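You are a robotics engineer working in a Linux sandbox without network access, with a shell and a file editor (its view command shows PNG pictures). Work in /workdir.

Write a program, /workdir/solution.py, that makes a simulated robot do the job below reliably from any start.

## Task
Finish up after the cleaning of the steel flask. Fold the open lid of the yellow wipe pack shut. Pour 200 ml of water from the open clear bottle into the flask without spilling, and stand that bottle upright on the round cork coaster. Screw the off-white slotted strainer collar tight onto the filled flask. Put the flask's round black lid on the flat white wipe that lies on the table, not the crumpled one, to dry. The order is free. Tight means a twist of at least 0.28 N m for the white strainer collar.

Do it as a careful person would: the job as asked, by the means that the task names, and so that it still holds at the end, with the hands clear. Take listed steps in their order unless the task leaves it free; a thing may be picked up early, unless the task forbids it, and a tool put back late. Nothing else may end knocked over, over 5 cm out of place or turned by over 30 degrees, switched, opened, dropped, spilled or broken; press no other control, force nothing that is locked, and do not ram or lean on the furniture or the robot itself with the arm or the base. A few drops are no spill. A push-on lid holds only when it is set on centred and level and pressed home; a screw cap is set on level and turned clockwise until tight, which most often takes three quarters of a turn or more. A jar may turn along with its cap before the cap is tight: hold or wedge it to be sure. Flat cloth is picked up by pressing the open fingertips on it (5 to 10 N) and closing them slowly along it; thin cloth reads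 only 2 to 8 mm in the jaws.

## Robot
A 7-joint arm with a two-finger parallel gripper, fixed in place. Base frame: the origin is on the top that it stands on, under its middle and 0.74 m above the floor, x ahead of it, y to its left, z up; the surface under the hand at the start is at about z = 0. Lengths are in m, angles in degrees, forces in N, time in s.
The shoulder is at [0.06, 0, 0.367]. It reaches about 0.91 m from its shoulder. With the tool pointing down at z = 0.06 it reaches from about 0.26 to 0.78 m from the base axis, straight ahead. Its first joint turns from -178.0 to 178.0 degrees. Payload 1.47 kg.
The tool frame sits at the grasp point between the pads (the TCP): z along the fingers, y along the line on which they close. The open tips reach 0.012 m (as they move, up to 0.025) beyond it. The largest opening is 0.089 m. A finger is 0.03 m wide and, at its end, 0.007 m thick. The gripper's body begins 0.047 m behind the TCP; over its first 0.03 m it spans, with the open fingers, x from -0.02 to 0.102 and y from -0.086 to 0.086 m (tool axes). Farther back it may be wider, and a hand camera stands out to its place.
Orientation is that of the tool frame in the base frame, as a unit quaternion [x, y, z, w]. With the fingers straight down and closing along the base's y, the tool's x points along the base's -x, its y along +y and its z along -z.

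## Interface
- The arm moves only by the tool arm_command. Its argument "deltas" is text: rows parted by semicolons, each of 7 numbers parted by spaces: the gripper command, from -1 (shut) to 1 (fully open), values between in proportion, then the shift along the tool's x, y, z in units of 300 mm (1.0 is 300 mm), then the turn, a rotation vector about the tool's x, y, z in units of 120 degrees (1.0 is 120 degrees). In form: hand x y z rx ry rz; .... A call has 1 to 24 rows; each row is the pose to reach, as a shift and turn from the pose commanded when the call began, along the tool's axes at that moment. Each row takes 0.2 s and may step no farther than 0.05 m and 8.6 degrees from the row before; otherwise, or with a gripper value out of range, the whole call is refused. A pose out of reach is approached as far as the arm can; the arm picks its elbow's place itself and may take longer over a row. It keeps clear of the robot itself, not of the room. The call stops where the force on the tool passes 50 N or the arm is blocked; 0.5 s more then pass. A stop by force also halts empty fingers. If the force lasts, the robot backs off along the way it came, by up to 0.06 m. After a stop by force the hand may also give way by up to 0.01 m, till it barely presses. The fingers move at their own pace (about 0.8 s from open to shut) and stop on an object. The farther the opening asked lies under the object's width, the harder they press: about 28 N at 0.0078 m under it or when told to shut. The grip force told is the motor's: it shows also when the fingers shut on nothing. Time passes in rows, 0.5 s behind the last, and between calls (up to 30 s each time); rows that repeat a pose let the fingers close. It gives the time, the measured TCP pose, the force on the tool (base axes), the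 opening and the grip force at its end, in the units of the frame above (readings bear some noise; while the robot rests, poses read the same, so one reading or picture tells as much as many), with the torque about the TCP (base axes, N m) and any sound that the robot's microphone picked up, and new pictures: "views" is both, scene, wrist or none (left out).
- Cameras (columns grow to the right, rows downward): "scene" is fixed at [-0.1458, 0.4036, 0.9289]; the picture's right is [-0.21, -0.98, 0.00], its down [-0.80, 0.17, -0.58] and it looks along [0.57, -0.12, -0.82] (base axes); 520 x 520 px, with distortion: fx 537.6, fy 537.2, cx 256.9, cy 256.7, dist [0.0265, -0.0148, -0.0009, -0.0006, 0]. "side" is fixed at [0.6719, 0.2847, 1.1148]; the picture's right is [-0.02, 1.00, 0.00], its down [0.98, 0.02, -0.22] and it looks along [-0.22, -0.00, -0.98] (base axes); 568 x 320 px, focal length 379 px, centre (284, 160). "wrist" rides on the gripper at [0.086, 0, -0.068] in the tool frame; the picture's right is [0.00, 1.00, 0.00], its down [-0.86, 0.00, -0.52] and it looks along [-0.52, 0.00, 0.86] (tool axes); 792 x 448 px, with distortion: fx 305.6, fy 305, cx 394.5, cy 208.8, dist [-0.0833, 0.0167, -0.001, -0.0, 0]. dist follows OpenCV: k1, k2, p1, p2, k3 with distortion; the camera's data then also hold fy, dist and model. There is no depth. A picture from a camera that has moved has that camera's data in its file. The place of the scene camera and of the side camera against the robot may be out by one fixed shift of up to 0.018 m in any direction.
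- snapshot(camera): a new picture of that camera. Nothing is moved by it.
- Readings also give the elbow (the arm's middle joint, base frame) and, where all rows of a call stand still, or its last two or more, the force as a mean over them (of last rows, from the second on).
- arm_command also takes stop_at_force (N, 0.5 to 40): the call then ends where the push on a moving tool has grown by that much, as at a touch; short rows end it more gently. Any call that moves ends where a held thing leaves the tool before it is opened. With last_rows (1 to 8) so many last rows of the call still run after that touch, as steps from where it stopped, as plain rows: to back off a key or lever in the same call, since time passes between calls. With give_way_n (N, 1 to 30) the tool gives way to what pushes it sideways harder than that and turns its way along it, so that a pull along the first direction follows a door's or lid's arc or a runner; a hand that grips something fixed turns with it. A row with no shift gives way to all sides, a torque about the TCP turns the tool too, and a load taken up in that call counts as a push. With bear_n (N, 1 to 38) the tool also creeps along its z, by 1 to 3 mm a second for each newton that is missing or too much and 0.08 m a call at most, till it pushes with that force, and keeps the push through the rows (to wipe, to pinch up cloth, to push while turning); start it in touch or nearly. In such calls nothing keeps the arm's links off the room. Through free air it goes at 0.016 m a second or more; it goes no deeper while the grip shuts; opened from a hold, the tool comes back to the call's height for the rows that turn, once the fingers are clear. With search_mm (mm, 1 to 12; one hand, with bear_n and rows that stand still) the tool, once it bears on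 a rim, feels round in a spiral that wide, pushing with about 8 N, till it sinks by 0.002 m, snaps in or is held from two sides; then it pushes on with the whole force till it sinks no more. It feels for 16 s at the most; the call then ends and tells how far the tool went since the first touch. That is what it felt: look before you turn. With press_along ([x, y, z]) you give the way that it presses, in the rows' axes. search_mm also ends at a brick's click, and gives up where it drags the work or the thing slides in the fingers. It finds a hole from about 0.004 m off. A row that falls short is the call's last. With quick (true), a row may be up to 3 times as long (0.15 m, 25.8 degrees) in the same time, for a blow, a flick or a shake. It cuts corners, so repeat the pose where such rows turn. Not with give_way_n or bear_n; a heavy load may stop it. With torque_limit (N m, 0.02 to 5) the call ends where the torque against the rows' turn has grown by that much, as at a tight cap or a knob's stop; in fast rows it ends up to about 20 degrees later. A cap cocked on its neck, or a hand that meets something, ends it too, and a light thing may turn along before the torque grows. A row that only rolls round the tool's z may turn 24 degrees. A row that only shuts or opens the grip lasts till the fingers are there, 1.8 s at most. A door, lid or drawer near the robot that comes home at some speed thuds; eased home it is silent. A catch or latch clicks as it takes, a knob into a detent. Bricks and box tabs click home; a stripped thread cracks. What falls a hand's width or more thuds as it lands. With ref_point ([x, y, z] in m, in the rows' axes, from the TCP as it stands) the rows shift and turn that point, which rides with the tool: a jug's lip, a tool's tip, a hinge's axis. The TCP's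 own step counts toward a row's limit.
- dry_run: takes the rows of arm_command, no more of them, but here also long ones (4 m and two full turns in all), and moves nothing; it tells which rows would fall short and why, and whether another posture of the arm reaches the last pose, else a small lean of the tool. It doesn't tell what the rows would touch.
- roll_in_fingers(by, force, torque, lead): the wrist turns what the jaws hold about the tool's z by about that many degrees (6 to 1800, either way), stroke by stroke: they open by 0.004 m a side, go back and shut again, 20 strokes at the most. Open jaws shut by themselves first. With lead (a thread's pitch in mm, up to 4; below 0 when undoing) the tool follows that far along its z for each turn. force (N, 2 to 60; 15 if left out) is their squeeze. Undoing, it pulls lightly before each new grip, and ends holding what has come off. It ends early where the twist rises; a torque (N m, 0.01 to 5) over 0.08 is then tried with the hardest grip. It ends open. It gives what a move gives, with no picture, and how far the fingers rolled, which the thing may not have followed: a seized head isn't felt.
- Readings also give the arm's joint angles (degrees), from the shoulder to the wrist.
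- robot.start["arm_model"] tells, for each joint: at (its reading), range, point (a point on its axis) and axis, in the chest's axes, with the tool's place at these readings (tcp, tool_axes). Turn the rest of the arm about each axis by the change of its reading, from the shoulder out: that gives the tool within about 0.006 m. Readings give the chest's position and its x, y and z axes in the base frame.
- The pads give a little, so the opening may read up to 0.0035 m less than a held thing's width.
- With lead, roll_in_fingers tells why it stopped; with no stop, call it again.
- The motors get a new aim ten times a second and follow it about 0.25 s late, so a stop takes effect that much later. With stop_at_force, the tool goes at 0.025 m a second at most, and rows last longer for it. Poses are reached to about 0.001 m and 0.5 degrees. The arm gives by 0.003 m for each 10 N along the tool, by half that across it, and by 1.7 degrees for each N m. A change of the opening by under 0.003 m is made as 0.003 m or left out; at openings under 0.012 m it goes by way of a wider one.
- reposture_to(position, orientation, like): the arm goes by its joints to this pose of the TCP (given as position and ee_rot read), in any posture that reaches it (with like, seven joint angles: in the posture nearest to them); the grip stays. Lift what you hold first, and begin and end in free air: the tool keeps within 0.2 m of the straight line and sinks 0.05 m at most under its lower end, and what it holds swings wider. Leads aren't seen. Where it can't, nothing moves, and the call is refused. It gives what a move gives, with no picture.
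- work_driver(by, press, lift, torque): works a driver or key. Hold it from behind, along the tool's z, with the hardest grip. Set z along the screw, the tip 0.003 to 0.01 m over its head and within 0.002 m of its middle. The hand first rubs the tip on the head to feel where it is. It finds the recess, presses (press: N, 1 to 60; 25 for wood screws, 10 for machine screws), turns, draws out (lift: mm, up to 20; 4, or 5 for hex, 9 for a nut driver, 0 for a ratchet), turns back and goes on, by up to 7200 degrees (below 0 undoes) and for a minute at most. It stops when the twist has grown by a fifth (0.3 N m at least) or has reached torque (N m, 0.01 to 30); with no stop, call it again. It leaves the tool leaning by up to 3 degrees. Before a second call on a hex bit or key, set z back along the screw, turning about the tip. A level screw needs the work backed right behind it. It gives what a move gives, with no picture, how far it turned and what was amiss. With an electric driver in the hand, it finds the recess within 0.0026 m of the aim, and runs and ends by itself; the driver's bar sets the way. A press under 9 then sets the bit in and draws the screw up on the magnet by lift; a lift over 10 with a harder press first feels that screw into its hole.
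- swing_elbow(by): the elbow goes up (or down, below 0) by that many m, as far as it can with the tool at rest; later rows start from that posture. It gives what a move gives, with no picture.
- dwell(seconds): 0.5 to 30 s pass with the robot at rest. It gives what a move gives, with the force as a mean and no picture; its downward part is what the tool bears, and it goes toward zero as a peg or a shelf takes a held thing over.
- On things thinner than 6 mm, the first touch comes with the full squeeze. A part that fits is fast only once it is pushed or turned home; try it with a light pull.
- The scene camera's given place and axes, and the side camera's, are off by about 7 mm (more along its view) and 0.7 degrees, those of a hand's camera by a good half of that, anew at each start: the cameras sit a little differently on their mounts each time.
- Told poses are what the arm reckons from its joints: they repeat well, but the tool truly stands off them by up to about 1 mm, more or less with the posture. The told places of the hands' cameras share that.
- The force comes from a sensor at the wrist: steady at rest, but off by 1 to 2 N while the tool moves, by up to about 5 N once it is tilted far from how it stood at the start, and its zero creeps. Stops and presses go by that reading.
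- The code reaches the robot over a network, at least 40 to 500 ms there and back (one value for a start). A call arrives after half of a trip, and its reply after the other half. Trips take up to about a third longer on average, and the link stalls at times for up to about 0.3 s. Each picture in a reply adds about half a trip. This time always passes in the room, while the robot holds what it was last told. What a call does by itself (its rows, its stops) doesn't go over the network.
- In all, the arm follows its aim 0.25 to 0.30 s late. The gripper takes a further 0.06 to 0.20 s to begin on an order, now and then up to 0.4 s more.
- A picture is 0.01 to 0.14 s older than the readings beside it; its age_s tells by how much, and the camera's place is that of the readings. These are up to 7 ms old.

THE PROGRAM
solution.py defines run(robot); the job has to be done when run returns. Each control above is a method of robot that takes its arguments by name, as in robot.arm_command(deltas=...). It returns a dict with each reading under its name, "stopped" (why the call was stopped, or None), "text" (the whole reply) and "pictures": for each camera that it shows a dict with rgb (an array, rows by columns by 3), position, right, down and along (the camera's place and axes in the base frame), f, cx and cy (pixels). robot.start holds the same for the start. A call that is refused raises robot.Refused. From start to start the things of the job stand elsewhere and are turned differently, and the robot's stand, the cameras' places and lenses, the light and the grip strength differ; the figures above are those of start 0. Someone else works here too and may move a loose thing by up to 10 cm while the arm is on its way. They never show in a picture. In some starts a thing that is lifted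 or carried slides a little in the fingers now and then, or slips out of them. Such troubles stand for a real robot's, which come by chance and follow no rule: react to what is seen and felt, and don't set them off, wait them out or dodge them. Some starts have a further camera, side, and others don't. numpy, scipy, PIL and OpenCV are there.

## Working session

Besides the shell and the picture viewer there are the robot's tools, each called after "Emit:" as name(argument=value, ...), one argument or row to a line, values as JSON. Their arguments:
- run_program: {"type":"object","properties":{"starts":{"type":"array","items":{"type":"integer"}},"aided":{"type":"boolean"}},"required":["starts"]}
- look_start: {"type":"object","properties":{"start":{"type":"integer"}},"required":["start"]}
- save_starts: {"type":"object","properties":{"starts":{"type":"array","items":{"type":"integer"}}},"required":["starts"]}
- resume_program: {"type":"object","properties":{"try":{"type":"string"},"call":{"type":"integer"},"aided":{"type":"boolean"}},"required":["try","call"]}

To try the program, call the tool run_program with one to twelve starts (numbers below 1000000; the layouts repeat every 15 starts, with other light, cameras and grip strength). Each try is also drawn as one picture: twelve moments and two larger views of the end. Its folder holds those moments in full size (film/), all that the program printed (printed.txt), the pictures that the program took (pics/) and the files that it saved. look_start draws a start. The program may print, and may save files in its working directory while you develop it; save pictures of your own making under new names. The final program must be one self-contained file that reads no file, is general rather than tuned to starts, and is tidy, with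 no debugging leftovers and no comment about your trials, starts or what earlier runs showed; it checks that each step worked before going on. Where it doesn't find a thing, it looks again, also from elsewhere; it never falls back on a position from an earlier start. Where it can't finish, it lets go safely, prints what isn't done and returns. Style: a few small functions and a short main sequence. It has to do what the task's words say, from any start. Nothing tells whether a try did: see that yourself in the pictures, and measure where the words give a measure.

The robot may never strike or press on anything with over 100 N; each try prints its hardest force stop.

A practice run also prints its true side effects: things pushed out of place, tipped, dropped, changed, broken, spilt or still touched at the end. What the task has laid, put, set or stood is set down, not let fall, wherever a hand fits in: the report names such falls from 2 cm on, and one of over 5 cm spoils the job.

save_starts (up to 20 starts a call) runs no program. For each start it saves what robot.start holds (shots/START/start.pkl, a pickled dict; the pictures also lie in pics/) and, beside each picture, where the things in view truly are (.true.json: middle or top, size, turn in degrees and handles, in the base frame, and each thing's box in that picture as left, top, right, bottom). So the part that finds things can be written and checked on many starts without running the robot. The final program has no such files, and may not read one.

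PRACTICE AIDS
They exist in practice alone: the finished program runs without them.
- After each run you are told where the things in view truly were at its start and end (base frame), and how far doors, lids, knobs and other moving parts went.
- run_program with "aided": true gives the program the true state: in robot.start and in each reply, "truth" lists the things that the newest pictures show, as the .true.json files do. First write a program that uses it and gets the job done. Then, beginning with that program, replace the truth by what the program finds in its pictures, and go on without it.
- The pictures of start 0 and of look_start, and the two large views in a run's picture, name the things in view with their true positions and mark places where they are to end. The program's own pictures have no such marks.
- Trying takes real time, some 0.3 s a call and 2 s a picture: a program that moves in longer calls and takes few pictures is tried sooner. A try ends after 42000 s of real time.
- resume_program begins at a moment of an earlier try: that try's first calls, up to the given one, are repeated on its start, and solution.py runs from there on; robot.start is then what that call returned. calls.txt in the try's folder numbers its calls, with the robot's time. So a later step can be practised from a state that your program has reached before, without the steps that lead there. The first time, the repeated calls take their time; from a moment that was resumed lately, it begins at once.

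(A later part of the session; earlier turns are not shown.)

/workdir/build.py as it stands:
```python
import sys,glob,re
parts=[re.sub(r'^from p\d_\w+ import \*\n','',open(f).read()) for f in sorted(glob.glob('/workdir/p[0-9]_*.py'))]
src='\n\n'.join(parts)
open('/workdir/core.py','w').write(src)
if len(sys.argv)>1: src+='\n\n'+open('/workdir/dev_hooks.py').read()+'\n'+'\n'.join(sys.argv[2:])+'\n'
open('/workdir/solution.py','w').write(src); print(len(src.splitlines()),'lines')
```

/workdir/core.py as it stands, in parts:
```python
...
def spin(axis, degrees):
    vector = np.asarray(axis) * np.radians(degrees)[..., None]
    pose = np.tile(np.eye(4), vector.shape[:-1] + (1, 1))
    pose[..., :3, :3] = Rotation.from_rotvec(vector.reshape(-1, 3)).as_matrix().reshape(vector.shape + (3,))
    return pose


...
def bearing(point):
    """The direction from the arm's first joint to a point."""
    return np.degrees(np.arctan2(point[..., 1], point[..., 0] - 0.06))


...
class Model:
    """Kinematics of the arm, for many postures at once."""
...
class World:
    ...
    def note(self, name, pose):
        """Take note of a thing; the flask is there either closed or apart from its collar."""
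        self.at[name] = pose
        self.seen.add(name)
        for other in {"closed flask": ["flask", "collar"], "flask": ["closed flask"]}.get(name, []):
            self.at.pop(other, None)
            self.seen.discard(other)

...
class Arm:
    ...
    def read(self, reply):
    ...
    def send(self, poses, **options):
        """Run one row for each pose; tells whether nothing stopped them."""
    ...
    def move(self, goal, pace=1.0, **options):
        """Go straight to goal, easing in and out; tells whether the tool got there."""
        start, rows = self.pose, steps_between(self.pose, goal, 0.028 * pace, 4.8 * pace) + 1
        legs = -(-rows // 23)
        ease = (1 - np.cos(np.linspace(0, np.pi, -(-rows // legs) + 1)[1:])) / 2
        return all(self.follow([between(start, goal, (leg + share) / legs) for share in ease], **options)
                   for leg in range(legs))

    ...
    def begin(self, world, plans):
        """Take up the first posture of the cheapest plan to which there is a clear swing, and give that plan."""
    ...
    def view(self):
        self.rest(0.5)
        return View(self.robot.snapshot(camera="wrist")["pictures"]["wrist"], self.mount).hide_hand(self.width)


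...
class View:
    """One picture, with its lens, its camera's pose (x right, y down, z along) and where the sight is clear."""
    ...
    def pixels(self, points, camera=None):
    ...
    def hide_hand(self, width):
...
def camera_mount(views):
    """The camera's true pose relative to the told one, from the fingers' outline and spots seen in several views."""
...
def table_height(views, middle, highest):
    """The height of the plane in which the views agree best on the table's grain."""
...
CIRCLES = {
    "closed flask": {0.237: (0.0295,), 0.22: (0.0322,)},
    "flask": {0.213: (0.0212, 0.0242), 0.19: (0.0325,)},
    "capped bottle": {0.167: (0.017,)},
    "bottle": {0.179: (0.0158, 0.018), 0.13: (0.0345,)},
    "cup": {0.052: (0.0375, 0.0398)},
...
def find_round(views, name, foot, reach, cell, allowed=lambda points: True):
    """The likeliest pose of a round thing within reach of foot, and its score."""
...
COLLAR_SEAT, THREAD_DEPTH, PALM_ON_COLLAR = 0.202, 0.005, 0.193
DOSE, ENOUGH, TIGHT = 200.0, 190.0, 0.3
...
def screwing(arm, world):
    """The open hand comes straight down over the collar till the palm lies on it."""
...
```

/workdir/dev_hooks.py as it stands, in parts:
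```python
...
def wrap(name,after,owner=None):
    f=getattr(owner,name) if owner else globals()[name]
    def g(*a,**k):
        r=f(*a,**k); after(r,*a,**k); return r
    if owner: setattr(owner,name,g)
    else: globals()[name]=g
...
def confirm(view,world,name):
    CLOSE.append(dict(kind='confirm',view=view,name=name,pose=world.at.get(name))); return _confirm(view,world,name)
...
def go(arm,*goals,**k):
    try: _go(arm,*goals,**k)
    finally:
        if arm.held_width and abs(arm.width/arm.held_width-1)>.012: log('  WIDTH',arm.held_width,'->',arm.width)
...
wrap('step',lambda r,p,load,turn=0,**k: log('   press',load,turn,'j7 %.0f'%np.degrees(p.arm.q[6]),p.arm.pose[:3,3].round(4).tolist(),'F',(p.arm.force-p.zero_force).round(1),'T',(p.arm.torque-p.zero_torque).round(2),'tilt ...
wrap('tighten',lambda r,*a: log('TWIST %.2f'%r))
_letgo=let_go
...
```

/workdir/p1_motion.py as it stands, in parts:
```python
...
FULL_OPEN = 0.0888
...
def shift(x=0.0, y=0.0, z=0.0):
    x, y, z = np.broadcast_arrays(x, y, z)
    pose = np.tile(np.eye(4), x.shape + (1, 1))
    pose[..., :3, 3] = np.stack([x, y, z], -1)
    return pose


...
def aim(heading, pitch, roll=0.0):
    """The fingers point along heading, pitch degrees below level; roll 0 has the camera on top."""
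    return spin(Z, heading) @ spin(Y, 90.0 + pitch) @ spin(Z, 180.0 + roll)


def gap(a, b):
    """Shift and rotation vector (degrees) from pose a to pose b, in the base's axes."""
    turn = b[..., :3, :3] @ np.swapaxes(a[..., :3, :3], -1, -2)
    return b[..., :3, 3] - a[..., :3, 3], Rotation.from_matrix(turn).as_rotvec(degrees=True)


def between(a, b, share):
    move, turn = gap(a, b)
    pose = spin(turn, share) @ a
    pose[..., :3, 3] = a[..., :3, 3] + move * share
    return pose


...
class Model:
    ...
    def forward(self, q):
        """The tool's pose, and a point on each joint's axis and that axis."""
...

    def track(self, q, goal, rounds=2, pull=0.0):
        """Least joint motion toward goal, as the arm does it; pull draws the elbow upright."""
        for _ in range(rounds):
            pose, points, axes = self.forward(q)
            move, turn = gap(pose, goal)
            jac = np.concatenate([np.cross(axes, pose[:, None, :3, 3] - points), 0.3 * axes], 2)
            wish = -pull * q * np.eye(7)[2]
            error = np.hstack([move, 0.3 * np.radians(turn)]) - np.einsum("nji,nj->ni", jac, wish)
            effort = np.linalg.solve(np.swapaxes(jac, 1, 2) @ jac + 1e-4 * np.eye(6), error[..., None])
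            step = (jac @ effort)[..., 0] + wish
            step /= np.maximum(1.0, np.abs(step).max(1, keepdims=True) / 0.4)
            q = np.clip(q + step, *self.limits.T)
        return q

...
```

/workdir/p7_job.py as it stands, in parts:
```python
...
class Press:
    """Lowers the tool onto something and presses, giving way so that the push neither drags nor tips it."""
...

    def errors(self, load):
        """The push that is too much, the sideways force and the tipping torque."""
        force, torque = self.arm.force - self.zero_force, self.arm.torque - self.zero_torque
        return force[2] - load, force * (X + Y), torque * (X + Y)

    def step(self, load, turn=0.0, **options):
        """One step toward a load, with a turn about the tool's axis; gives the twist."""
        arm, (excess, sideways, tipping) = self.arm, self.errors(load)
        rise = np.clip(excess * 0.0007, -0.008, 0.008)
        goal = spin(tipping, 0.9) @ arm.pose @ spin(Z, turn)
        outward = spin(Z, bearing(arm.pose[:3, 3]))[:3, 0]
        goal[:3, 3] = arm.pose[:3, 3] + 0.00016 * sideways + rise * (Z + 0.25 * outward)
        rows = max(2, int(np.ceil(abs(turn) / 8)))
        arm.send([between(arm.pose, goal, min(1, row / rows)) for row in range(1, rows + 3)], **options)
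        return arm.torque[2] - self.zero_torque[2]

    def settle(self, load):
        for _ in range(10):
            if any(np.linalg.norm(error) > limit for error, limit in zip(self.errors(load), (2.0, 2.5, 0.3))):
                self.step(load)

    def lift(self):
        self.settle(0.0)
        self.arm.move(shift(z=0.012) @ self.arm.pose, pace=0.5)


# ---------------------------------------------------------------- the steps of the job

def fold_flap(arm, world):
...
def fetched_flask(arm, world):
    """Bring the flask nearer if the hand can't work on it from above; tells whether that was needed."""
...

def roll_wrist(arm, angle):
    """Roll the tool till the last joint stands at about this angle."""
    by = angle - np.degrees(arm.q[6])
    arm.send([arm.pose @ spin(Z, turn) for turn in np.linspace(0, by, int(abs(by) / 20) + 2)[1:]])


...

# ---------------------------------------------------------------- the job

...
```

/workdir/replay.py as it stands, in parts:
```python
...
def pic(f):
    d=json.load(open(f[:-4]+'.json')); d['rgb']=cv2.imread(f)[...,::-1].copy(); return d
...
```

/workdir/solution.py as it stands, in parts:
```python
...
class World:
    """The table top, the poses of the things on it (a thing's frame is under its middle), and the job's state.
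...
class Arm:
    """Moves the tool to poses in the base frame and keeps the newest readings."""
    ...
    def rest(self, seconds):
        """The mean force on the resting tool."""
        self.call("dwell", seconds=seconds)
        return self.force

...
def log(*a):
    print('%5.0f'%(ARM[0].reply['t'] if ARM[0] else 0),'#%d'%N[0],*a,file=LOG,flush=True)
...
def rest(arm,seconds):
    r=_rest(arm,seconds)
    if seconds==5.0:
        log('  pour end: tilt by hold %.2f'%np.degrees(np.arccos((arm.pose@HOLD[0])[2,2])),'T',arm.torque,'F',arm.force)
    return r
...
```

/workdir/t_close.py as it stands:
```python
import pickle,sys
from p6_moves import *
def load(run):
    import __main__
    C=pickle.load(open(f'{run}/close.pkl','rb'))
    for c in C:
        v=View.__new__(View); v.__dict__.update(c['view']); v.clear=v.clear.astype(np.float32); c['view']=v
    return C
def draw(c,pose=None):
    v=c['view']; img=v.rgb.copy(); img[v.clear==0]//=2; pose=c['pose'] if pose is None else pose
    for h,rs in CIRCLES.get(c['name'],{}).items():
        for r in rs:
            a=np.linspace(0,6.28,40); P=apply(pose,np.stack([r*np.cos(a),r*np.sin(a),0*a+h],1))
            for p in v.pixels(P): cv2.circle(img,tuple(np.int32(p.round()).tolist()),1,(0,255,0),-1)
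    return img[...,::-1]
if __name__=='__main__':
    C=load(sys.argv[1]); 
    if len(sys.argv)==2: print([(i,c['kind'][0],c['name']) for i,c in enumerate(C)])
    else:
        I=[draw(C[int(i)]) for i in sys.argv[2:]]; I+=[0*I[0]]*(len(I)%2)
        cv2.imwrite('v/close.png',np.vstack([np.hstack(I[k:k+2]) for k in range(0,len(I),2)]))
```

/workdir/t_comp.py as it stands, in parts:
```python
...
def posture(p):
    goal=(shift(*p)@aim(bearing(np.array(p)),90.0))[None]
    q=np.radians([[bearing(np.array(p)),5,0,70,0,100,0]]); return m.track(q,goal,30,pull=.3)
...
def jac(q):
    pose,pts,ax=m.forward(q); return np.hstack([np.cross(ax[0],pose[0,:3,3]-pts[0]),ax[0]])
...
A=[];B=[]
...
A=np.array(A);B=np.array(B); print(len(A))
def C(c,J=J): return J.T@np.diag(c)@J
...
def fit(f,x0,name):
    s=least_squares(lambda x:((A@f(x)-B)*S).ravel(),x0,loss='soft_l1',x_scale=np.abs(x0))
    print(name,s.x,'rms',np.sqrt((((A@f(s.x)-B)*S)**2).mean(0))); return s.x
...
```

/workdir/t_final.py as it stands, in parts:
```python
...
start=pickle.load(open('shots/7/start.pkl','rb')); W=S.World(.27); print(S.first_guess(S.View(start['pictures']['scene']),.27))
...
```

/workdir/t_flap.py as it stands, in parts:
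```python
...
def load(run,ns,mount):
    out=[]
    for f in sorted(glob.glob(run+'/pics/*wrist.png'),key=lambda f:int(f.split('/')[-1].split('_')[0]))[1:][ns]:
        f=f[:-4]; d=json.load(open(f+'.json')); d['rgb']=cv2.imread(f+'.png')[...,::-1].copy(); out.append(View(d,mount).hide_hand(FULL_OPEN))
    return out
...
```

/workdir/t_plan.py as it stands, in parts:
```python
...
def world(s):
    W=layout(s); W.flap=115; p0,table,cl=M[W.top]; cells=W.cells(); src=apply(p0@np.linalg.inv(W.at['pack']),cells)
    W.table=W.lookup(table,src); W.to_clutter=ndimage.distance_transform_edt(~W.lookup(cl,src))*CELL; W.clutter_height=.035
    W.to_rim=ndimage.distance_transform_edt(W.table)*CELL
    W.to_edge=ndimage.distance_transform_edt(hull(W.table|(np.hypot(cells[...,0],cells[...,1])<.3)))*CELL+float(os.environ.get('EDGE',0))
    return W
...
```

```bash
cd /workdir && cat >> t_comp.py <<'E'
print()
def G(x,J=J): return C(np.array([x[0]]*4+[x[1]]*3)*1e-3,J)+np.diag([x[2]/1e3,x[2]/1e3,x[3]/1e3,x[4],x[4],x[4]])
x5=fit(G,np.array([1.,1,.15,.3,.03]),'full')
x6=fit(lambda x:G([x[0],x[1],.15,.3,.03]),np.array([1.,1]),'spec')
x7=fit(lambda x:G([x[0],x[0],.15,.3,.03]),np.array([1.]),'spec1')
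x8=fit(lambda x:G([x[0],x[0],.15,.3,x[1]]),np.array([1.,.01]),'spec2')
for x in (x5,[x7[0],x7[0],.15,.3,.03]):
  for p in ([.497,.28,.457],[.557,.203,.186],[.518,.189,.186],[.6,.24,.186]):
    Jp=jac(posture(p)); out=spin(Z,bearing(np.array(p)))[:3,:3]
    v=G(x,Jp)[2]; print(p,'mm/N',out.T@v[:3]*1e3,'deg/N',np.degrees(out.T@v[3:]))
print(G(x5)*1e3)
print(np.hstack([A,B*S,(A@G(x5)-B)*S]).round(1))
E
python3 t_comp.py | tail -48
```

```text
[0.518, 0.189, 0.186] mm/N [0.436 0.    0.64 ] deg/N [-0.    -0.084  0.   ]
[0.518, 0.189, 0.186] mm/N [ 0.425 -0.     0.639] deg/N [-0.    -0.083  0.   ]
[0.6, 0.24, 0.186] mm/N [0.455 0.    0.849] deg/N [-0.    -0.096  0.   ]
[0.6, 0.24, 0.186] mm/N [ 0.444 -0.     0.85 ] deg/N [-0.    -0.095  0.   ]

full [1.065 1.124 0.056 0.285 0.01 ] rms [0.293 0.339 0.371 0.259 0.338 0.   ]
spec [1.05  0.855] rms [0.297 0.363 0.373 0.373 0.434 0.   ]
spec1 [1.046] rms [0.301 0.361 0.373 0.375 0.432 0.   ]
spec2 [1.03 0.01] rms [0.299 0.36  0.371 0.255 0.343 0.   ]
[0.497, 0.28, 0.457] mm/N [0.058 0.    0.769] deg/N [ 0.    -0.062  0.   ]
[0.557, 0.203, 0.186] mm/N [ 0.297 -0.     0.748] deg/N [ 0.    -0.061 -0.   ]
[0.518, 0.189, 0.186] mm/N [ 0.29  -0.     0.694] deg/N [ 0.    -0.057 -0.   ]
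[0.6, 0.24, 0.186] mm/N [0.302 0.    0.826] deg/N [ 0.    -0.065 -0.   ]
[0.497, 0.28, 0.457] mm/N [0.056 0.    0.775] deg/N [ 0.    -0.061  0.   ]
[0.557, 0.203, 0.186] mm/N [ 0.29  -0.     0.755] deg/N [ 0.    -0.059 -0.   ]
[0.518, 0.189, 0.186] mm/N [ 0.284 -0.     0.701] deg/N [ 0.    -0.056 -0.   ]
[0.6, 0.24, 0.186] mm/N [0.296 0.    0.831] deg/N [ 0.    -0.063 -0.   ]
[[ 0.319 -0.228  0.049  0.016 -0.375 -0.572]
 [-0.228  0.528  0.031  0.361 -0.016  0.893]
 [ 0.049  0.031  0.769  0.587 -0.916  0.   ]
 [ 0.016  0.361  0.587 11.84  -0.958  0.072]
 [-0.375 -0.016 -0.916 -0.958 12.721  0.046]
 [-0.572  0.893  0.     0.072  0.046 13.316]]
[[ -0.1   0.3   6.8  -0.    0.1   0.    0.5   0.3   5.1   0.6  -0.7   0.   -0.4   0.   -0.   -0.2   0.1   0. ]
 [  0.8   0.   -0.4   0.1  -0.2   0.   -0.    0.1   0.2  -0.1  -0.1   0.    0.3  -0.3  -0.2   0.2  -0.2  -0. ]
 [  0.6   1.8  -9.7   0.1  -0.2   0.   -0.5   0.2  -7.9  -0.2   0.7   0.   -0.1   0.4   0.7  -0.2   0.    0. ]
 [  0.6   1.   -6.2   0.   -0.1  -0.   -0.2   0.5  -4.8  -0.2   0.6   0.   -0.1  -0.3   0.3  -0.1  -0.1   0. ]
 [  0.7   0.7   6.5   0.1   0.1  -0.    0.7   0.9   5.1   0.6  -0.7   0.   -0.3  -0.5  -0.1   0.    0.2  -0. ]
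 [  0.3  -0.4   1.4   0.    0.1   0.    0.1  -0.    0.7   0.4  -0.4   0.    0.1  -0.2   0.3  -0.3   0.4  -0. ]
 [ -0.2   0.   -0.9  -0.1  -0.1   0.    0.1  -0.1  -0.4  -0.3   0.4   0.   -0.2   0.1  -0.3   0.1  -0.4   0. ]
 [ -0.2  -0.7   1.1   0.1   0.1  -0.    0.   -0.1   0.3  -0.1  -0.2   0.    0.1  -0.2   0.4   0.2   0.3  -0. ]
 [ -0.3   0.1  -1.3  -0.2  -0.1   0.   -0.4  -0.3  -0.4  -0.2  -0.2   0.    0.3   0.3  -0.7  -0.2   0.2   0. ]
 [ -0.3  -0.4   1.5  -0.    0.    0.   -0.2  -0.2   0.6   0.   -0.2   0.    0.2   0.1   0.5   0.1   0.1  -0. ]
 [  0.7  -0.1  11.   -0.1   0.2   0.    0.5   0.5   8.1   0.3  -0.9   0.    0.2  -0.4   0.2   0.2  -0.   -0. ]
 [  0.5   0.9  10.7  -0.1   0.1  -0.    0.8   0.6   8.    0.6  -0.6   0.   -0.4   0.    0.1   0.1  -0.4   0. ]
 [  0.1  -0.1   8.7  -0.1  -0.    0.    0.6   0.5   6.9   0.7  -1.    0.   -0.2  -0.3  -0.3  -0.2   0.1   0. ]
 [ -0.3   0.1   1.6  -0.    0.   -0.    0.2  -0.    0.7   0.4  -0.4   0.   -0.3   0.2   0.4  -0.4   0.3  -0. ]
 [  0.9   0.4  -0.4   0.1  -0.1   0.    0.3   0.4  -0.2  -0.3  -0.1   0.   -0.1  -0.3   0.1   0.5  -0.1  -0. ]
 [  0.4   0.   -0.2  -0.   -0.    0.    0.1   0.1  -0.3   0.5   0.3   0.    0.1  -0.2   0.2  -0.5  -0.3  -0. ]
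 [  0.6   0.9   0.    0.1   0.   -0.   -0.5   0.1   0.   -0.1  -0.5   0.    0.5   0.3   0.1   0.3   0.5   0. ]
 [ -1.5  -0.6   0.5  -0.1   0.1  -0.    0.   -0.2   0.   -0.1  -0.3   0.   -0.4   0.2   0.2   0.    0.4   0. ]
 [ -2.6  -1.6  -1.   -0.   -0.3   0.   -0.5  -0.3  -0.2   0.4  -0.2   0.    0.1   0.   -0.5  -0.5   0.    0. ]
 [ -2.7  -2.2   1.5  -0.1  -0.1  -0.   -0.3  -0.    0.6  -0.1  -0.4   0.    0.   -0.5   0.3  -0.1   0.3  -0. ]
 [ -4.1  -1.6 -10.7   0.2  -0.3  -0.3  -1.5  -0.7  -7.8  -0.1   0.3   0.    0.3   0.3  -0.2  -0.3   0.4  -0. ]
 [  2.1   0.5 -10.8  -0.2  -0.1  -0.1  -0.2  -0.2  -8.2  -0.7   1.2   0.    0.3  -0.5   0.   -0.2  -0.3  -0. ]
 [  1.2   0.8 -10.5  -0.    0.1  -0.1   0.3  -0.6  -7.4  -0.6   1.6   0.   -0.6   0.3  -0.7  -0.1  -0.4  -0. ]
 [  0.2   0.4  -8.1   0.    0.2   0.    0.1  -1.   -7.   -0.7   2.1   0.   -0.6   0.9   0.7   0.2  -1.    0. ]
 [  0.   -0.1  -1.6  -0.1   0.   -0.   -0.2  -0.1  -1.4  -0.4   0.4   0.    0.2  -0.    0.1   0.2  -0.2  -0. ]]
```

```bash
cd /workdir && cat replay.py; cat runs/032_start106/printed.txt; ls runs/032_start106/pics | head -30; cat runs/032_start104/printed.txt runs/032_start107/printed.txt runs/032_start109/printed.txt runs/032_start110/printed.txt
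```

```text
from p7_job import *
from devtools import layout
import json,glob,re,pickle
def pic(f):
    d=json.load(open(f[:-4]+'.json')); d['rgb']=cv2.imread(f)[...,::-1].copy(); return d
def rounds(run):
    """list of (step before, views); first is the bearings round"""
    log=open(run+'/log.txt').read(); top=float(re.search(r'top (\S+)',log)[1]); mount=pickle.load(open(run+'/mount.pkl','rb'))
    F=[f for f in sorted(glob.glob(run+'/pics/*wrist.png'),key=lambda f:int(f.split('/')[-1].split('_')[0]))[1:]]
    Zs=np.array([json.load(open(f[:-4]+'.json'))['position'][2] for f in F]); hi=np.abs(Zs-top-.5)<.003; hi[:6]|=np.abs(Zs[:6]-Zs[0])<.003
    F=[f for f,h in zip(F,hi) if h]; R=[]; step=''
    for l in log.splitlines():
        if 'STEP' in l: step=l.split('STEP ')[1]
        if ' seen ' in l: R.append((step,len(eval(re.search(r'views (\[.*?\])',l)[1])))); step='-'
    R=[('bearings',len(F)-sum(n for _,n in R))]+R; k=0
    for s,n in R:
        yield s,(lambda fs=F[k:k+n]:[View(pic(f),mount).hide_hand(FULL_OPEN) for f in fs]); k+=n
def top_of(run): return float(re.search(r'top (\S+)',open(run+'/log.txt').read())[1])
Trouble (screw the collar tight): felt nothing to press on
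Trouble (put the black lid on the flat wipe): the wipe was not found
Trouble (put the black lid on the flat wipe): the wipe was not found
Trouble (put the black lid on the flat wipe): the wipe was not found
Trouble (put the black lid on the flat wipe): the wipe was not found
Trouble (screw the collar tight): the closed flask is not where it was
Trouble (screw the collar tight): the closed flask is not where it was
Trouble (screw the collar tight): the closed flask is not where it was
The flask got 212 ml and its collar 0.08 N m.
Not done: put the black lid on the flat wipe
Not done: screw the collar tight
000_scene.json
000_scene.png
000_side.json
000_side.png
000_wrist.json
000_wrist.png
010_wrist.json
010_wrist.png
017_wrist.json
017_wrist.png
025_wrist.json
025_wrist.png
031_wrist.json
031_wrist.png
039_wrist.json
039_wrist.png
044_wrist.json
044_wrist.png
048_wrist.json
048_wrist.png
054_wrist.json
054_wrist.png
060_wrist.json
060_wrist.png
065_wrist.json
065_wrist.png
073_wrist.json
073_wrist.png
077_wrist.json
077_wrist.png
Trouble (put the black lid on the flat wipe): the arm fell short of its goal
The flask got 206 ml and its collar 0.35 N m.
Trouble (pour 200 ml into the flask): the arm fell short of its goal
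Trouble (stand the bottle on the coaster): the arm fell short of its goal
The flask got 209 ml and its collar 0.39 N m.
The flask got 229 ml and its collar 0.37 N m.
Trouble (put the black lid on the flat wipe): the thing slipped out of the fingers
The flask got 206 ml and its collar 0.38 N m.
```

```bash
cd /workdir && python3 - <<'E'
import re
def sub(f,a,b):
    s=open(f).read(); assert s.count(a)==1,(f,a,s.count(a)); open(f,'w').write(s.replace(a,b))
sub('p1_motion.py','''    def track(self, q, goal, rounds=2, pull=0.0):''','''    def compliance(self, q):
        """How far the tool gives (m, rad) to force and torque in one posture: at its joints and at the wrist."""
        pose, points, axes = self.forward(q[None])
        jac = np.hstack([np.cross(axes[0], pose[0, :3, 3] - points[0]), axes[0]])
        return 0.001 * (jac.T @ jac + np.diag([0.06, 0.06, 0.3, 12.0, 12.0, 12.0]))

    def track(self, q, goal, rounds=2, pull=0.0):''')
s=open('p7_job.py').read()
a=s.index('    def errors(self, load):'); b=s.index('# ---------------------------------------------------------------- the steps of the job')
s=s[:a]+'''    def errors(self, load):
        """The force beyond a straight push with this load, and the tipping torque."""
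        force, torque = self.arm.force - self.zero_force, self.arm.torque - self.zero_torque
        return np.array([force * (X + Y), force * Z - load * Z, torque * (X + Y)])

    def step(self, load, turn=0.0):
        """One step toward a load, with a turn about the tool's axis; gives the twist."""
        arm, (sideways, excess, tipping) = self.arm, self.errors(load)
        give = arm.model.compliance(arm.q) @ np.append(0.5 * sideways + 0.9 * excess.clip(-12, 12), 0.5 * tipping)
        goal = spin(give[3:], 180 / np.pi) @ arm.pose @ spin(Z, turn)
        goal[:3, 3] = arm.pose[:3, 3] + give[:3]
        arm.send([between(arm.pose, goal, share) for share in (0.3, 0.7, 1.0, 1.0, 1.0)])
        return arm.torque[2] - self.zero_torque[2]

    def settle(self, load):
        """Step till the tool pushes straight with this load; tells whether it came to that."""
        for _ in range(15):
            if (np.linalg.norm(self.errors(load), axis=1) < (2.3, 2.5, 0.3)).all():
                return True
            self.step(load)
        return False

    def lift(self):
        self.settle(0.0)
        self.arm.move(shift(z=0.012) @ self.arm.pose, pace=0.5)


'''+s[b:]
a=s.index('def roll_wrist('); b=s.index('# ---------------------------------------------------------------- the job')
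s=s[:a]+'''def hover(arm, world, height, wrist=None):
    """Point straight down at the flask with the palm this far over the collar, and the last joint at about wrist."""
    if wrist is not None:
        by = wrist - np.degrees(arm.q[6])
        arm.send([arm.pose @ spin(Z, turn) for turn in np.linspace(0, by, int(abs(by) / 20) + 2)[1:]])
    heading = np.degrees(np.arctan2(arm.pose[1, 0], arm.pose[0, 0]))
    arm.go(world["closed flask"] @ shift(z=PALM_ON_COLLAR + height) @ aim(heading, 90.0), stop_at_force=8)


def find_axis(arm, world):
    """Look at the collar from two opposite sides, so that the errors of the two views cancel."""
    fixes = []
    for wrist in (30, -150):
        hover(arm, world, 0.072, wrist)
        fixes.append(confirm(arm.view(), world, "closed flask"))
    world.note("closed flask", between(*fixes, 0.5) @ world["closed flask"])


def turn_collar(arm):
    """One stroke of the wrist, turning only while the palm holds the flask flat on the table; gives the twist."""
    press, twists, held = Press(arm, 0.015), [0.0, 0.0], 0.0
    while held < TIGHT + 0.04 and np.degrees(arm.q[6]) < 145 and press.settle(40.0):
        twists.append(press.step(40.0, 12.0 if max(twists) < 0.2 else 4.0))
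        held = max(held, np.mean(twists[-3:]))
        if len(twists) > 12 and twists[-12] > 0.2:
            break
    press.lift()
    return held


def screw_collar(arm, world):
    """Turn the collar, stroke by stroke, till it is tight."""
    if not fetched_flask(arm, world):
        plan = arm.begin(world, screwing(arm, world))
        arm.go(plan["over"], plan["before"])
        for _ in range(5):
            if world.twist < TIGHT:
                find_axis(arm, world)
                hover(arm, world, 0.012)
                world.twist = max(world.twist, turn_collar(arm))
                hover(arm, world, 0.072)
        hover(arm, world, 0.072, 0)
        arm.go(plan["over"], plan["high"])


'''+s[b:]
open('p7_job.py','w').write(s)
sub('dev_hooks.py',"wrap('tighten',","wrap('turn_collar',")
E
cat > t_m106.py <<'E'
from replay import *
np.set_printoptions(suppress=True,precision=5)
import sys
run=sys.argv[1]
F=sorted(glob.glob(run+'/pics/*wrist.png'),key=lambda f:int(f.split('/')[-1].split('_')[0]))[1:]
V=[View(pic(f)).hide_hand(FULL_OPEN) for f in F[6:12]]
m=camera_mount(V); print(repr(gap(np.eye(4),m)))
for v in V: v.pose=v.told@m
print(table_height(V,np.array([.55,.1,0]),.3))
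print(F[-40:])
E
python3 t_m106.py runs/032_start106
```

```text
(array([ 0.00537, -0.00422,  0.00177]), array([0.17013, 0.30715, 0.20485]))
0.26990000000000036
['runs/032_start106/pics/1153_wrist.png', 'runs/032_start106/pics/1159_wrist.png', 'runs/032_start106/pics/1163_wrist.png', 'runs/032_start106/pics/1167_wrist.png', 'runs/032_start106/pics/1173_wrist.png', 'runs/032_start106/pics/1177_wrist.png', 'runs/032_start106/pics/1181_wrist.png', 'runs/032_start106/pics/1188_wrist.png', 'runs/032_start106/pics/1193_wrist.png', 'runs/032_start106/pics/1203_wrist.png', 'runs/032_start106/pics/1207_wrist.png', 'runs/032_start106/pics/1213_wrist.png', 'runs/032_start106/pics/1219_wrist.png', 'runs/032_start106/pics/1224_wrist.png', 'runs/032_start106/pics/1228_wrist.png', 'runs/032_start106/pics/1234_wrist.png', 'runs/032_start106/pics/1239_wrist.png', 'runs/032_start106/pics/1246_wrist.png', 'runs/032_start106/pics/1250_wrist.png', 'runs/032_start106/pics/1254_wrist.png', 'runs/032_start106/pics/1260_wrist.png', 'runs/032_start106/pics/1264_wrist.png', 'runs/032_start106/pics/1269_wrist.png', 'runs/032_start106/pics/1277_wrist.png', 'runs/032_start106/pics/1282_wrist.png', 'runs/032_start106/pics/1292_wrist.png', 'runs/032_start106/pics/1296_wrist.png', 'runs/032_start106/pics/1300_wrist.png', 'runs/032_start106/pics/1305_wrist.png', 'runs/032_start106/pics/1310_wrist.png', 'runs/032_start106/pics/1314_wrist.png', 'runs/032_start106/pics/1320_wrist.png', 'runs/032_start106/pics/1325_wrist.png', 'runs/032_start106/pics/1331_wrist.png', 'runs/032_start106/pics/1335_wrist.png', 'runs/032_start106/pics/1339_wrist.png', 'runs/032_start106/pics/1346_wrist.png', 'runs/032_start106/pics/1350_wrist.png', 'runs/032_start106/pics/1355_wrist.png', 'runs/032_start106/pics/1361_wrist.png']
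```

```bash
cd /workdir && cat > dev_res.py <<'E'
def run(robot):
    if 'arm_model' not in robot.start: robot.start['arm_model']=pickle.load(open('/workdir/shots/1/start.pkl','rb'))['arm_model']
    arm=Arm(robot); world=World(0.2699)
    arm.mount=shift(0.00537,-0.00422,0.00177)@spin(np.array([0.17013,0.30715,0.20485]),1.0)
    world.note("closed flask",shift(.498,.281,world.top))
    try:
        hover(arm,world,0.072)
        for w in (-150,-60,30,120,0):
            hover(arm,world,0.072,w); log('air',w,arm.rest(1.0),arm.torque,arm.pose[:3,3],np.degrees(arm.pose[:2,2]))
        for _ in range(5):
            if world.twist < TIGHT:
                find_axis(arm, world); log('axis',world["closed flask"][:3,3].round(4).tolist())
                hover(arm, world, 0.012)
                world.twist = max(world.twist, turn_collar(arm))
                hover(arm, world, 0.072)
        find_axis(arm, world); log('axis',world["closed flask"][:3,3].round(4).tolist())
        hover(arm, world, 0.072, 0)
        print('twist',world.twist)
    except Trouble as e: print(e)
E
python3 build.py dev "$(cat dev_res.py)" && python3 -c "
import ast;ast.parse(open('solution.py').read())" && cat t_final.py
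```

```text
1523 lines
import replay,solution as S,numpy as np,pickle,types,sys
run='runs/031_start97'; R=list(replay.rounds(run))
def views(k): 
    out=[]
    for v in R[k][1]():
        w=S.View.__new__(S.View); w.__dict__.update(v.__dict__); out.append(w)
    return out
V=views(2); m=S.camera_mount(V); print(S.gap(np.eye(4),m),S.gap(np.eye(4),pickle.load(open(run+'/mount.pkl','rb'))))
start=pickle.load(open('shots/7/start.pkl','rb')); W=S.World(.27); print(S.first_guess(S.View(start['pictures']['scene']),.27))
W.middle=np.array([.62,-.1,.27]); print(S.table_height(V,W.middle,.4)); S.seek_all(W,views(3)); print({k:W.at[k][:2,3].round(3).tolist() for k in W.seen},W.flap)
a=types.SimpleNamespace(model=S.Model(start)); print([w for w,_ in S.steps_left(W)])
print(S.folding(a,W).best()['cost']); W.flap=0
print(S.pouring(a,W,16).best()['cost'],S.carrying(a,W,S.LID,W['wipe'][:3,3],90).best()['cost'],S.nearer_spots(a.model,W))
W.laid.add('lid'); W.note('lid',W['wipe']); print([w for w,_ in S.steps_left(W)])
import t_close
c=[c for c in t_close.load(run) if c['kind']=='slide'][1]; w=S.View.__new__(S.View); w.__dict__.update(c['view'].__dict__); print(S.find_held(w,c['name'],c['pose'])[1])
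c=[c for c in t_close.load(run) if c['name']=='closed flask'][-1]; W.note('closed flask',c['pose']); W.twist=.35; print(S.confirm(c['view'],W,'closed flask')[:3,3])
```

Emit:
resume_program(
  try="032_start106",
  call=601,
)

```text
start 106: the program ran to its end; ended at 1114 s after 106 calls; force stops 0; side effects: none; picture: runs/034_start106/film.png
truly, at the start (base frame, m): wipe pack lid middle [0.693, 0.1, 0.345], turned to 115.0 degrees (shut 0.0, open 150.0); water bottle middle [0.353, 0.308, 0.36], turned 17.0 degrees; steel flask middle [0.504, 0.287, 0.377], turned 118.0 degrees; coaster middle [0.656, 0.474, 0.273], turned 71.0 degrees; black flask lid middle [0.465, 0.18, 0.283], turned -158.0 degrees; folded wipe middle [0.316, 0.196, 0.271], its own corners [[0.252, 0.261, 0.27], [0.414, 0.228, 0.27], [0.392, 0.17, 0.27], [0.256, 0.255, 0.271]], 63% lying open; used toothpick middle [0.398, 0.097, 0.271], turned -24.0 degrees; crumpled wipe middle [0.452, 0.041, 0.278], its own corners [[0.386, 0.018, 0.275], [0.471, -0.01, 0.28], [0.53, 0.063, 0.279], [0.369, 0.056, 0.273]], 51% lying open
truly, at the end (base frame, m): wipe pack lid middle [0.655, 0.085, 0.32], turned to -0.0 degrees (shut 0.0, open 150.0); water bottle middle [0.658, 0.473, 0.366], turned 89.0 degrees; steel flask middle [0.502, 0.282, 0.377], turned 84.0 degrees; coaster middle [0.656, 0.474, 0.273], turned 71.0 degrees; black flask lid middle [0.317, 0.203, 0.283], turned -175.0 degrees; folded wipe middle [0.317, 0.195, 0.271], its own corners [[0.253, 0.259, 0.27], [0.415, 0.228, 0.27], [0.394, 0.169, 0.27], [0.258, 0.254, 0.271]], 63% lying open; white strainer collar middle [0.502, 0.282, 0.484], turned 28.0 degrees; blue bottle cap middle [0.534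, 0.461, 0.429], turned 0.0 degrees; frosted bottle middle [0.534, 0.461, 0.352], turned 0.0 degrees; flat remote power key middle [0.323, 0.398, 0.284], slid to -0.0 (shut 0.0, open 0.001); flat remote number three key middle [0.309, 0.396, 0.284], slid to -0.0 (shut 0.0, open 0.001); used toothpick middle [0.398, 0.097, 0.271], turned -24.0 degrees; flat remote number six key middle [0.297, 0.395, 0.284], slid to -0.0 (shut 0.0, open 0.001); fresh wipe middle [0.652, 0.084, 0.294], its own corners [[0.599, 0.138, 0.293], [0.651, 0.008, 0.293], [0.687, 0.022, 0.294], [0.634, 0.152, 0.294]], 43% lying open; flat remote number nine key middle [0.285, 0.393, 0.284], slid to -0.0 (shut 0.0, open 0.001); wet wipe pack middle [0.655, 0.085, 0.296], turned -68.0 degrees
truly, parts that move: wipe pack lid turns from 0 (shut) to 150 (open) degrees: 115 at the start, -0 to 115 on the way, -0 at the end; flat remote power key slides from 0 (shut) to 1 (open) mm: -0 at the start, -0 to -0 on the way, -0 at the end; flat remote number three key slides from 0 (shut) to 1 (open) mm: -0 at the start, -0 to -0 on the way, -0 at the end; flat remote number six key slides from 0 (shut) to 1 (open) mm: -0 at the start, -0 to -0 on the way, -0 at the end; flat remote number nine key slides from 0 (shut) to 1 (open) mm: -0 at the start, -0 to -0 on the way, -0 at the end; flat remote brighter key slides from 0 (shut) to 1 (open) mm: -0 at the start, -0 to -0 on the way, -0 at the end; flat remote channel up key slides from 0 (shut) to 1 (open) mm: -0 at the start, -0 to -0 on the way, -0 at the end; flat remote channel down key slides from 0 (shut) to 1 (open) mm: -0 at the start, -0 to -0 on the way, -0 at the end
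twist 0.38333333333333336
```

```bash
cd /workdir; cut -c1-150 runs/034_start106/log.txt
```

```text
  958 #5 air -150 [ 0.15  0.32 -0.03] [-0.07  0.01  0.05] [0.498 0.281 0.536] [0.229 0.007]
  963 #8 air -60 [0.16 0.26 0.19] [-0.03  0.01  0.04] [0.497 0.281 0.534] [0. 0.]
  967 #11 air 30 [ 0.12  0.39 -0.14] [-0.1   0.04  0.04] [0.498 0.281 0.535] [-0.118  0.111]
  971 #14 air 120 [ 0.13 -0.07  0.07] [-0.02  0.03  0.04] [0.498 0.281 0.535] [-0.003  0.162]
  976 #17 air 0 [ 0.23  0.25 -0.21] [-0.06  0.04  0.05] [0.498 0.281 0.535] [ 0.031 -0.11 ]
  979 #21   find closed flask 1 reach 0.008 score 0.44 [0.502 0.282 0.27 ] d [3.6 1.1 0. ]
  984 #25   find closed flask 1 reach 0.008 score 0.48 [0.501 0.282 0.27 ] d [3.1 0.9 0. ]
  984 #25 axis [0.5014, 0.282, 0.2699]
  990 #28   touch True dz 1.1 z 0.4611 F [0.5 0.1 0.3]
  992 #29    press 40.0 0 j7 -149 [0.501, 0.2813, 0.461] F [-0.4 -0.7 11. ] T [-0.09 -0.03  0.  ] tilt [-0.   0.1] 
  994 #30    press 40.0 0 j7 -149 [0.501, 0.2813, 0.4609] F [-3.2 -1.4 21.6] T [-0.05 -0.09 -0.03] tilt [-0.1  0.1] 
  995 #31    press 40.0 0 j7 -149 [0.501, 0.2813, 0.4609] F [-2.4 -1.2 31.9] T [-0.13  0.02 -0.02] tilt [-0.   0.1] 
  997 #32    press 40.0 0 j7 -149 [0.501, 0.2813, 0.4608] F [-1.4 -0.9 38.2] T [-0.13  0.   -0.01] tilt [-0.1  0.1] 
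  999 #33    press 40.0 12.0 j7 -137 [0.5009, 0.2813, 0.4607] F [ 1.1 -0.6 40.6] T [0.01 0.17 0.05] tilt [-0.1  0. ] 
 1000 #34    press 40.0 12.0 j7 -125 [0.5009, 0.2814, 0.4605] F [-2.2 -1.8 39.4] T [0.07 0.01 0.06] tilt [0. 0.] 
 1002 #35    press 40.0 0 j7 -125 [0.5009, 0.2814, 0.4605] F [ 0.6  1.4 39.1] T [0.01 0.11 0.02] tilt [-0.1  0. ] 
 1003 #36    press 40.0 12.0 j7 -113 [0.5009, 0.2815, 0.4604] F [ 0.8 -0.3 40.2] T [0.08 0.03 0.05] tilt [-0.1  0. ] 
 1005 #37    press 40.0 12.0 j7 -101 [0.5008, 0.2816, 0.4602] F [-0.1  0.9 40.3] T [-0.06 -0.14  0.06] tilt [-0.2  0.2] 
 1007 #38    press 40.0 12.0 j7 -90 [0.5009, 0.2817, 0.4601] F [ 1.   1.8 38.6] T [0.01 0.03 0.05] tilt [-0.1  0.1] 
 1008 #39    press 40.0 12.0 j7 -78 [0.5008, 0.282, 0.4601] F [-0.3 -0.9 40. ] T [ 0.11 -0.08  0.05] tilt [-0.1  0.1] 
 1010 #40    press 40.0 12.0 j7 -66 [0.5009, 0.282, 0.46] F [ 0.9  1.6 40. ] T [0.02 0.08 0.05] tilt [-0.1  0.1] 
 1012 #41    press 40.0 12.0 j7 -54 [0.5009, 0.2821, 0.4598] F [ 0.6 -0.  40.1] T [-0.03  0.04  0.05] tilt [0.  0.2] 
 1013 #42    press 40.0 12.0 j7 -42 [0.501, 0.2822, 0.4597] F [-0.4 -0.7 39.8] T [ 0.12 -0.19  0.05] tilt [-0.1  0.1] 
 1015 #43    press 40.0 12.0 j7 -30 [0.5011, 0.2822, 0.4596] F [-0.6  1.2 39.8] T [-0.14 -0.21  0.05] tilt [-0.1  0.1] 
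 1016 #44    press 40.0 12.0 j7 -18 [0.5013, 0.282, 0.4594] F [ 0.7  0.2 38.7] T [-0.14 -0.06  0.06] tilt [-0.   0.1] 
 1018 #45    press 40.0 12.0 j7 -6 [0.5014, 0.282, 0.4592] F [-0.5 -0.5 40. ] T [ 0.03 -0.13  0.05] tilt [0. 0.] 
 1020 #46    press 40.0 12.0 j7 6 [0.5015, 0.282, 0.4591] F [-0.4 -0.7 39.8] T [ 0.05 -0.11  0.05] tilt [0. 0.] 
 1021 #47    press 40.0 12.0 j7 18 [0.5016, 0.2819, 0.459] F [-0.5 -0.6 39.7] T [ 0.02 -0.11  0.05] tilt [0. 0.] 
 1023 #48    press 40.0 12.0 j7 30 [0.5017, 0.2821, 0.4587] F [ 0.7 -0.1 40.2] T [-0.04  0.06  0.05] tilt [0.1 0. ] 
 1024 #49    press 40.0 12.0 j7 42 [0.5017, 0.282, 0.4585] F [ 0.5  0.5 40. ] T [-0.06  0.06  0.05] tilt [ 0.1 -0. ] 
 1026 #50    press 40.0 12.0 j7 54 [0.5017, 0.2819, 0.4584] F [-0.2  0.1 40. ] T [-0.13 -0.19  0.05] tilt [ 0. -0.] 
 1028 #51    press 40.0 12.0 j7 66 [0.5018, 0.2818, 0.4582] F [ 0.4  0.2 39.8] T [-0.03  0.06  0.05] tilt [ 0.1 -0. ] 
 1029 #52    press 40.0 12.0 j7 78 [0.5019, 0.2814, 0.4578] F [ 0.4  0.5 40.1] T [-0.01  0.11  0.05] tilt [ 0.1 -0. ] 
 1031 #53    press 40.0 12.0 j7 89 [0.5019, 0.2813, 0.4576] F [ 0.8  0.3 38.6] T [-0.01  0.    0.05] tilt [ 0.1 -0.1] 
 1032 #54    press 40.0 12.0 j7 101 [0.5018, 0.2812, 0.4575] F [ 0.3  0.8 39.9] T [-0.06  0.03  0.05] tilt [ 0.1 -0.1] 
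 1034 #55    press 40.0 12.0 j7 113 [0.5018, 0.2812, 0.4573] F [ 0.7 -1.3 40. ] T [0.   0.08 0.05] tilt [ 0.  -0.2] 
 1036 #56    press 40.0 12.0 j7 125 [0.5016, 0.2812, 0.4577] F [-1.  -0.4 39.9] T [ 0.04 -0.15  0.06] tilt [-0.1 -0.1] 
 1037 #57    press 40.0 12.0 j7 137 [0.5015, 0.2812, 0.4575] F [-0.   0.5 39.8] T [-0.05  0.02  0.05] tilt [-0.1 -0.1] 
 1039 #58    press 40.0 12.0 j7 149 [0.5014, 0.2812, 0.4574] F [ 0.3  0.  40.1] T [-0.08  0.08  0.06] tilt [-0.1 -0.1] 
 1041 #59    press 0.0 0 j7 149 [0.5014, 0.2812, 0.4574] F [ 0.5  0.8 29.6] T [-0.15 -0.11  0.06] tilt [-0.2  0. ] 
 1042 #60    press 0.0 0 j7 149 [0.5014, 0.2812, 0.4575] F [ 0.   0.7 19.3] T [-0.13 -0.19 -0.02] tilt [-0.1 -0.1] 
 1044 #61    press 0.0 0 j7 149 [0.5014, 0.2812, 0.4575] F [ 1.  -0.2  9.2] T [-0.06 -0.03 -0.02] tilt [-0.1  0.1] 
 1046 #62    press 0.0 0 j7 149 [0.5016, 0.2807, 0.4577] F [-0.3  0.7  2. ] T [-0.01  0.    0.02] tilt [-0.2 -0.1] 
 1046 #63 TWIST 0.06
 1054 #68   find closed flask 1 reach 0.008 score 0.47 [0.5   0.281 0.265] d [-0.9 -0.6  0. ]
 1059 #72   find closed flask 1 reach 0.008 score 0.49 [0.504 0.283 0.265] d [2.8 0.6 0. ]
 1059 #72 axis [0.5023, 0.282, 0.2699]
 1066 #75   touch True dz -3.0 z 0.4577 F [0.1 0.3 0.4]
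 1067 #76    press 40.0 0 j7 -148 [0.5025, 0.2824, 0.4574] F [0.4 1.5 9.8] T [ 0.04  0.08 -0.03] tilt [0. 0.] 
 1069 #77    press 40.0 0 j7 -148 [0.5025, 0.2824, 0.4574] F [ 1.   0.5 20.7] T [0.13 0.2  0.  ] tilt [0.1 0. ] 
 1071 #78    press 40.0 0 j7 -148 [0.5025, 0.2824, 0.4574] F [-2.5 -0.3 32.1] T [-0.08  0.1  -0.04] tilt [0.1 0.1] 
 1072 #79    press 40.0 0 j7 -148 [0.5025, 0.2824, 0.4573] F [-1.5  0.1 38.7] T [-0.15  0.09 -0.03] tilt [-0.   0.1] 
 1074 #80    press 40.0 12.0 j7 -136 [0.5026, 0.2821, 0.4572] F [-0.2 -0.9 39.1] T [ 0.15 -0.05  0.05] tilt [-0.1  0. ] 
 1076 #81    press 40.0 12.0 j7 -124 [0.5025, 0.282, 0.4568] F [-0.2 -1.5 39.8] T [0.05 0.16 0.06] tilt [0. 0.] 
 1077 #82    press 40.0 12.0 j7 -113 [0.5025, 0.2817, 0.4567] F [-0.4 -0.8 39.2] T [ 0.12 -0.03  0.05] tilt [-0.1  0. ] 
 1079 #83    press 40.0 12.0 j7 -101 [0.5027, 0.2814, 0.4566] F [-0.4 -1.2 40.6] T [0.09 0.01 0.06] tilt [-0.1  0. ] 
 1080 #84    press 40.0 12.0 j7 -89 [0.5027, 0.2811, 0.4565] F [-3.9 -2.7 39.3] T [ 0.14 -0.11  0.06] tilt [0. 0.] 
 1082 #85    press 40.0 0 j7 -89 [0.5026, 0.2811, 0.4565] F [-0.5 -0.5 39. ] T [ 0.14 -0.03  0.05] tilt [0. 0.] 
 1084 #86    press 40.0 12.0 j7 -77 [0.5025, 0.2809, 0.4563] F [-0.6 -0.  40.4] T [-0.12 -0.04  0.06] tilt [-0.   0.2] 
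 1085 #87    press 40.0 12.0 j7 -65 [0.5023, 0.2808, 0.4562] F [-3.5 -2.7 40.6] T [0.17 0.   0.18] tilt [-0.   0.2] 
 1087 #88    press 40.0 0 j7 -65 [0.5022, 0.2808, 0.4562] F [-0.2 -0.7 38.9] T [0.13 0.   0.17] tilt [0. 0.] 
 1088 #89    press 40.0 12.0 j7 -54 [0.5019, 0.2807, 0.456] F [-0.5 -1.1 40.4] T [-0.04 -0.03  0.41] tilt [0.  0.2] 
 1090 #90    press 40.0 4.0 j7 -50 [0.5019, 0.2811, 0.456] F [-0.1  0.4 40.2] T [ 0.06 -0.01  0.4 ] tilt [0.1 0.1] 
 1092 #91    press 40.0 4.0 j7 -46 [0.5022, 0.2811, 0.456] F [ 0.2  1.3 39.7] T [-0.11 -0.06  0.34] tilt [0.  0.2] 
 1093 #92    press 0.0 0 j7 -46 [0.5021, 0.2811, 0.4561] F [ 0.1  0.3 29.4] T [-0.11 -0.1   0.3 ] tilt [0.1 0.1] 
 1095 #93    press 0.0 0 j7 -45 [0.5022, 0.2809, 0.4561] F [ 0.9  1.2 18.7] T [-0.09  0.    0.13] tilt [0.  0.2] 
 1096 #94    press 0.0 0 j7 -45 [0.5022, 0.281, 0.4562] F [0.1 0.3 8.1] T [-0.05 -0.09  0.03] tilt [0. 0.] 
 1098 #95    press 0.0 0 j7 -45 [0.5021, 0.2809, 0.4562] F [-0.2  0.3  1.1] T [-0.03 -0.04  0.  ] tilt [-0.1  0.1] 
 1099 #96 TWIST 0.38
 1106 #101   find closed flask 1 reach 0.008 score 0.46 [0.501 0.282 0.265] d [-1.3  0.3  0. ]
 1111 #105   find closed flask 1 reach 0.008 score 0.48 [0.503 0.283 0.265] d [0.5 0.8 0. ]
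 1111 #105 axis [0.5019, 0.2825, 0.2699]
```

```bash
cd /workdir
ls runs/032_start106/pics/ | grep -E '^(5[5-9]|60).*png'; cat > t_106.py <<'E'
from replay import *
np.set_printoptions(suppress=True,precision=4)
run='runs/032_start106/pics/'
m=shift(0.00537,-0.00422,0.00177)@spin(np.array([0.17013,0.30715,0.20485]),1.0)
F=[f for f in sorted(glob.glob(run+'*wrist.png'),key=lambda f:int(f.split('/')[-1].split('_')[0])) if 550<int(f.split('/')[-1].split('_')[0])<=600]
V=[View(pic(f),m).hide_hand(FULL_OPEN) for f in F]
for f,v in zip(F,V): print(f,v.pose[:3,3])
p,s=find_round(V[-7:-1],'closed flask',shift(.502,.282,.2699),.012,.002); print(p[:3,3],s)
p,s=find_round(V[-7:-1],'closed flask',p,.005,.0007); print(p[:3,3],s)
for z in (-.003,0,.002,.004):
    print(z,[ (r[0][:2,3],round(r[1],2)) for r in [find_round(V[-1:],'closed flask',shift(x,.282,.2699+z),.008,.0008) for x in (.498,.502,.506)]])
v=V[-1]; im=v.rgb.copy(); im=cv2.resize(im,None,fx=2,fy=2,interpolation=cv2.INTER_CUBIC)
for c,col in (((.502,.282),(0,255,0)),((.495,.283),(255,0,0))):
  for h,rs in CIRCLES['closed flask'].items():
    a=np.linspace(0,2*np.pi,40); P=np.stack([c[0]+rs[0]*np.cos(a),c[1]+rs[0]*np.sin(a),0*a+.2699+h],1)
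    for x,y in v.pixels(P): cv2.circle(im,(int(2*x+.5),int(2*y+.5)),1,col,-1)
cv2.imwrite('v/106c.png',im[300:896,400:1200,::-1])
E
python3 t_106.py
```

```text
550_wrist.png
555_wrist.png
559_wrist.png
566_wrist.png
runs/032_start106/pics/555_wrist.png [0.5808 0.1413 0.7703]
runs/032_start106/pics/559_wrist.png [0.4277 0.1694 0.7693]
runs/032_start106/pics/566_wrist.png [0.5905 0.2994 0.6008]
[0.5031 0.2861 0.2699] 0.5827424757578938
[0.5024 0.2857 0.2699] 0.5110297718877237
-0.003 [(array([0.4972, 0.2862]), np.float64(0.47)), (array([0.4972, 0.2862]), np.float64(0.47)), (array([0.4991, 0.2848]), np.float64(0.38))]
0 [(array([0.5012, 0.2859]), np.float64(0.46)), (array([0.5012, 0.2859]), np.float64(0.46)), (array([0.5012, 0.2859]), np.float64(0.46))]
0.002 [(array([0.5034, 0.2866]), np.float64(0.46)), (array([0.5034, 0.2866]), np.float64(0.46)), (array([0.5034, 0.2866]), np.float64(0.46))]
0.004 [(array([0.504 , 0.2865]), np.float64(0.42)), (array([0.5045, 0.2868]), np.float64(0.42)), (array([0.5045, 0.2868]), np.float64(0.42))]
```

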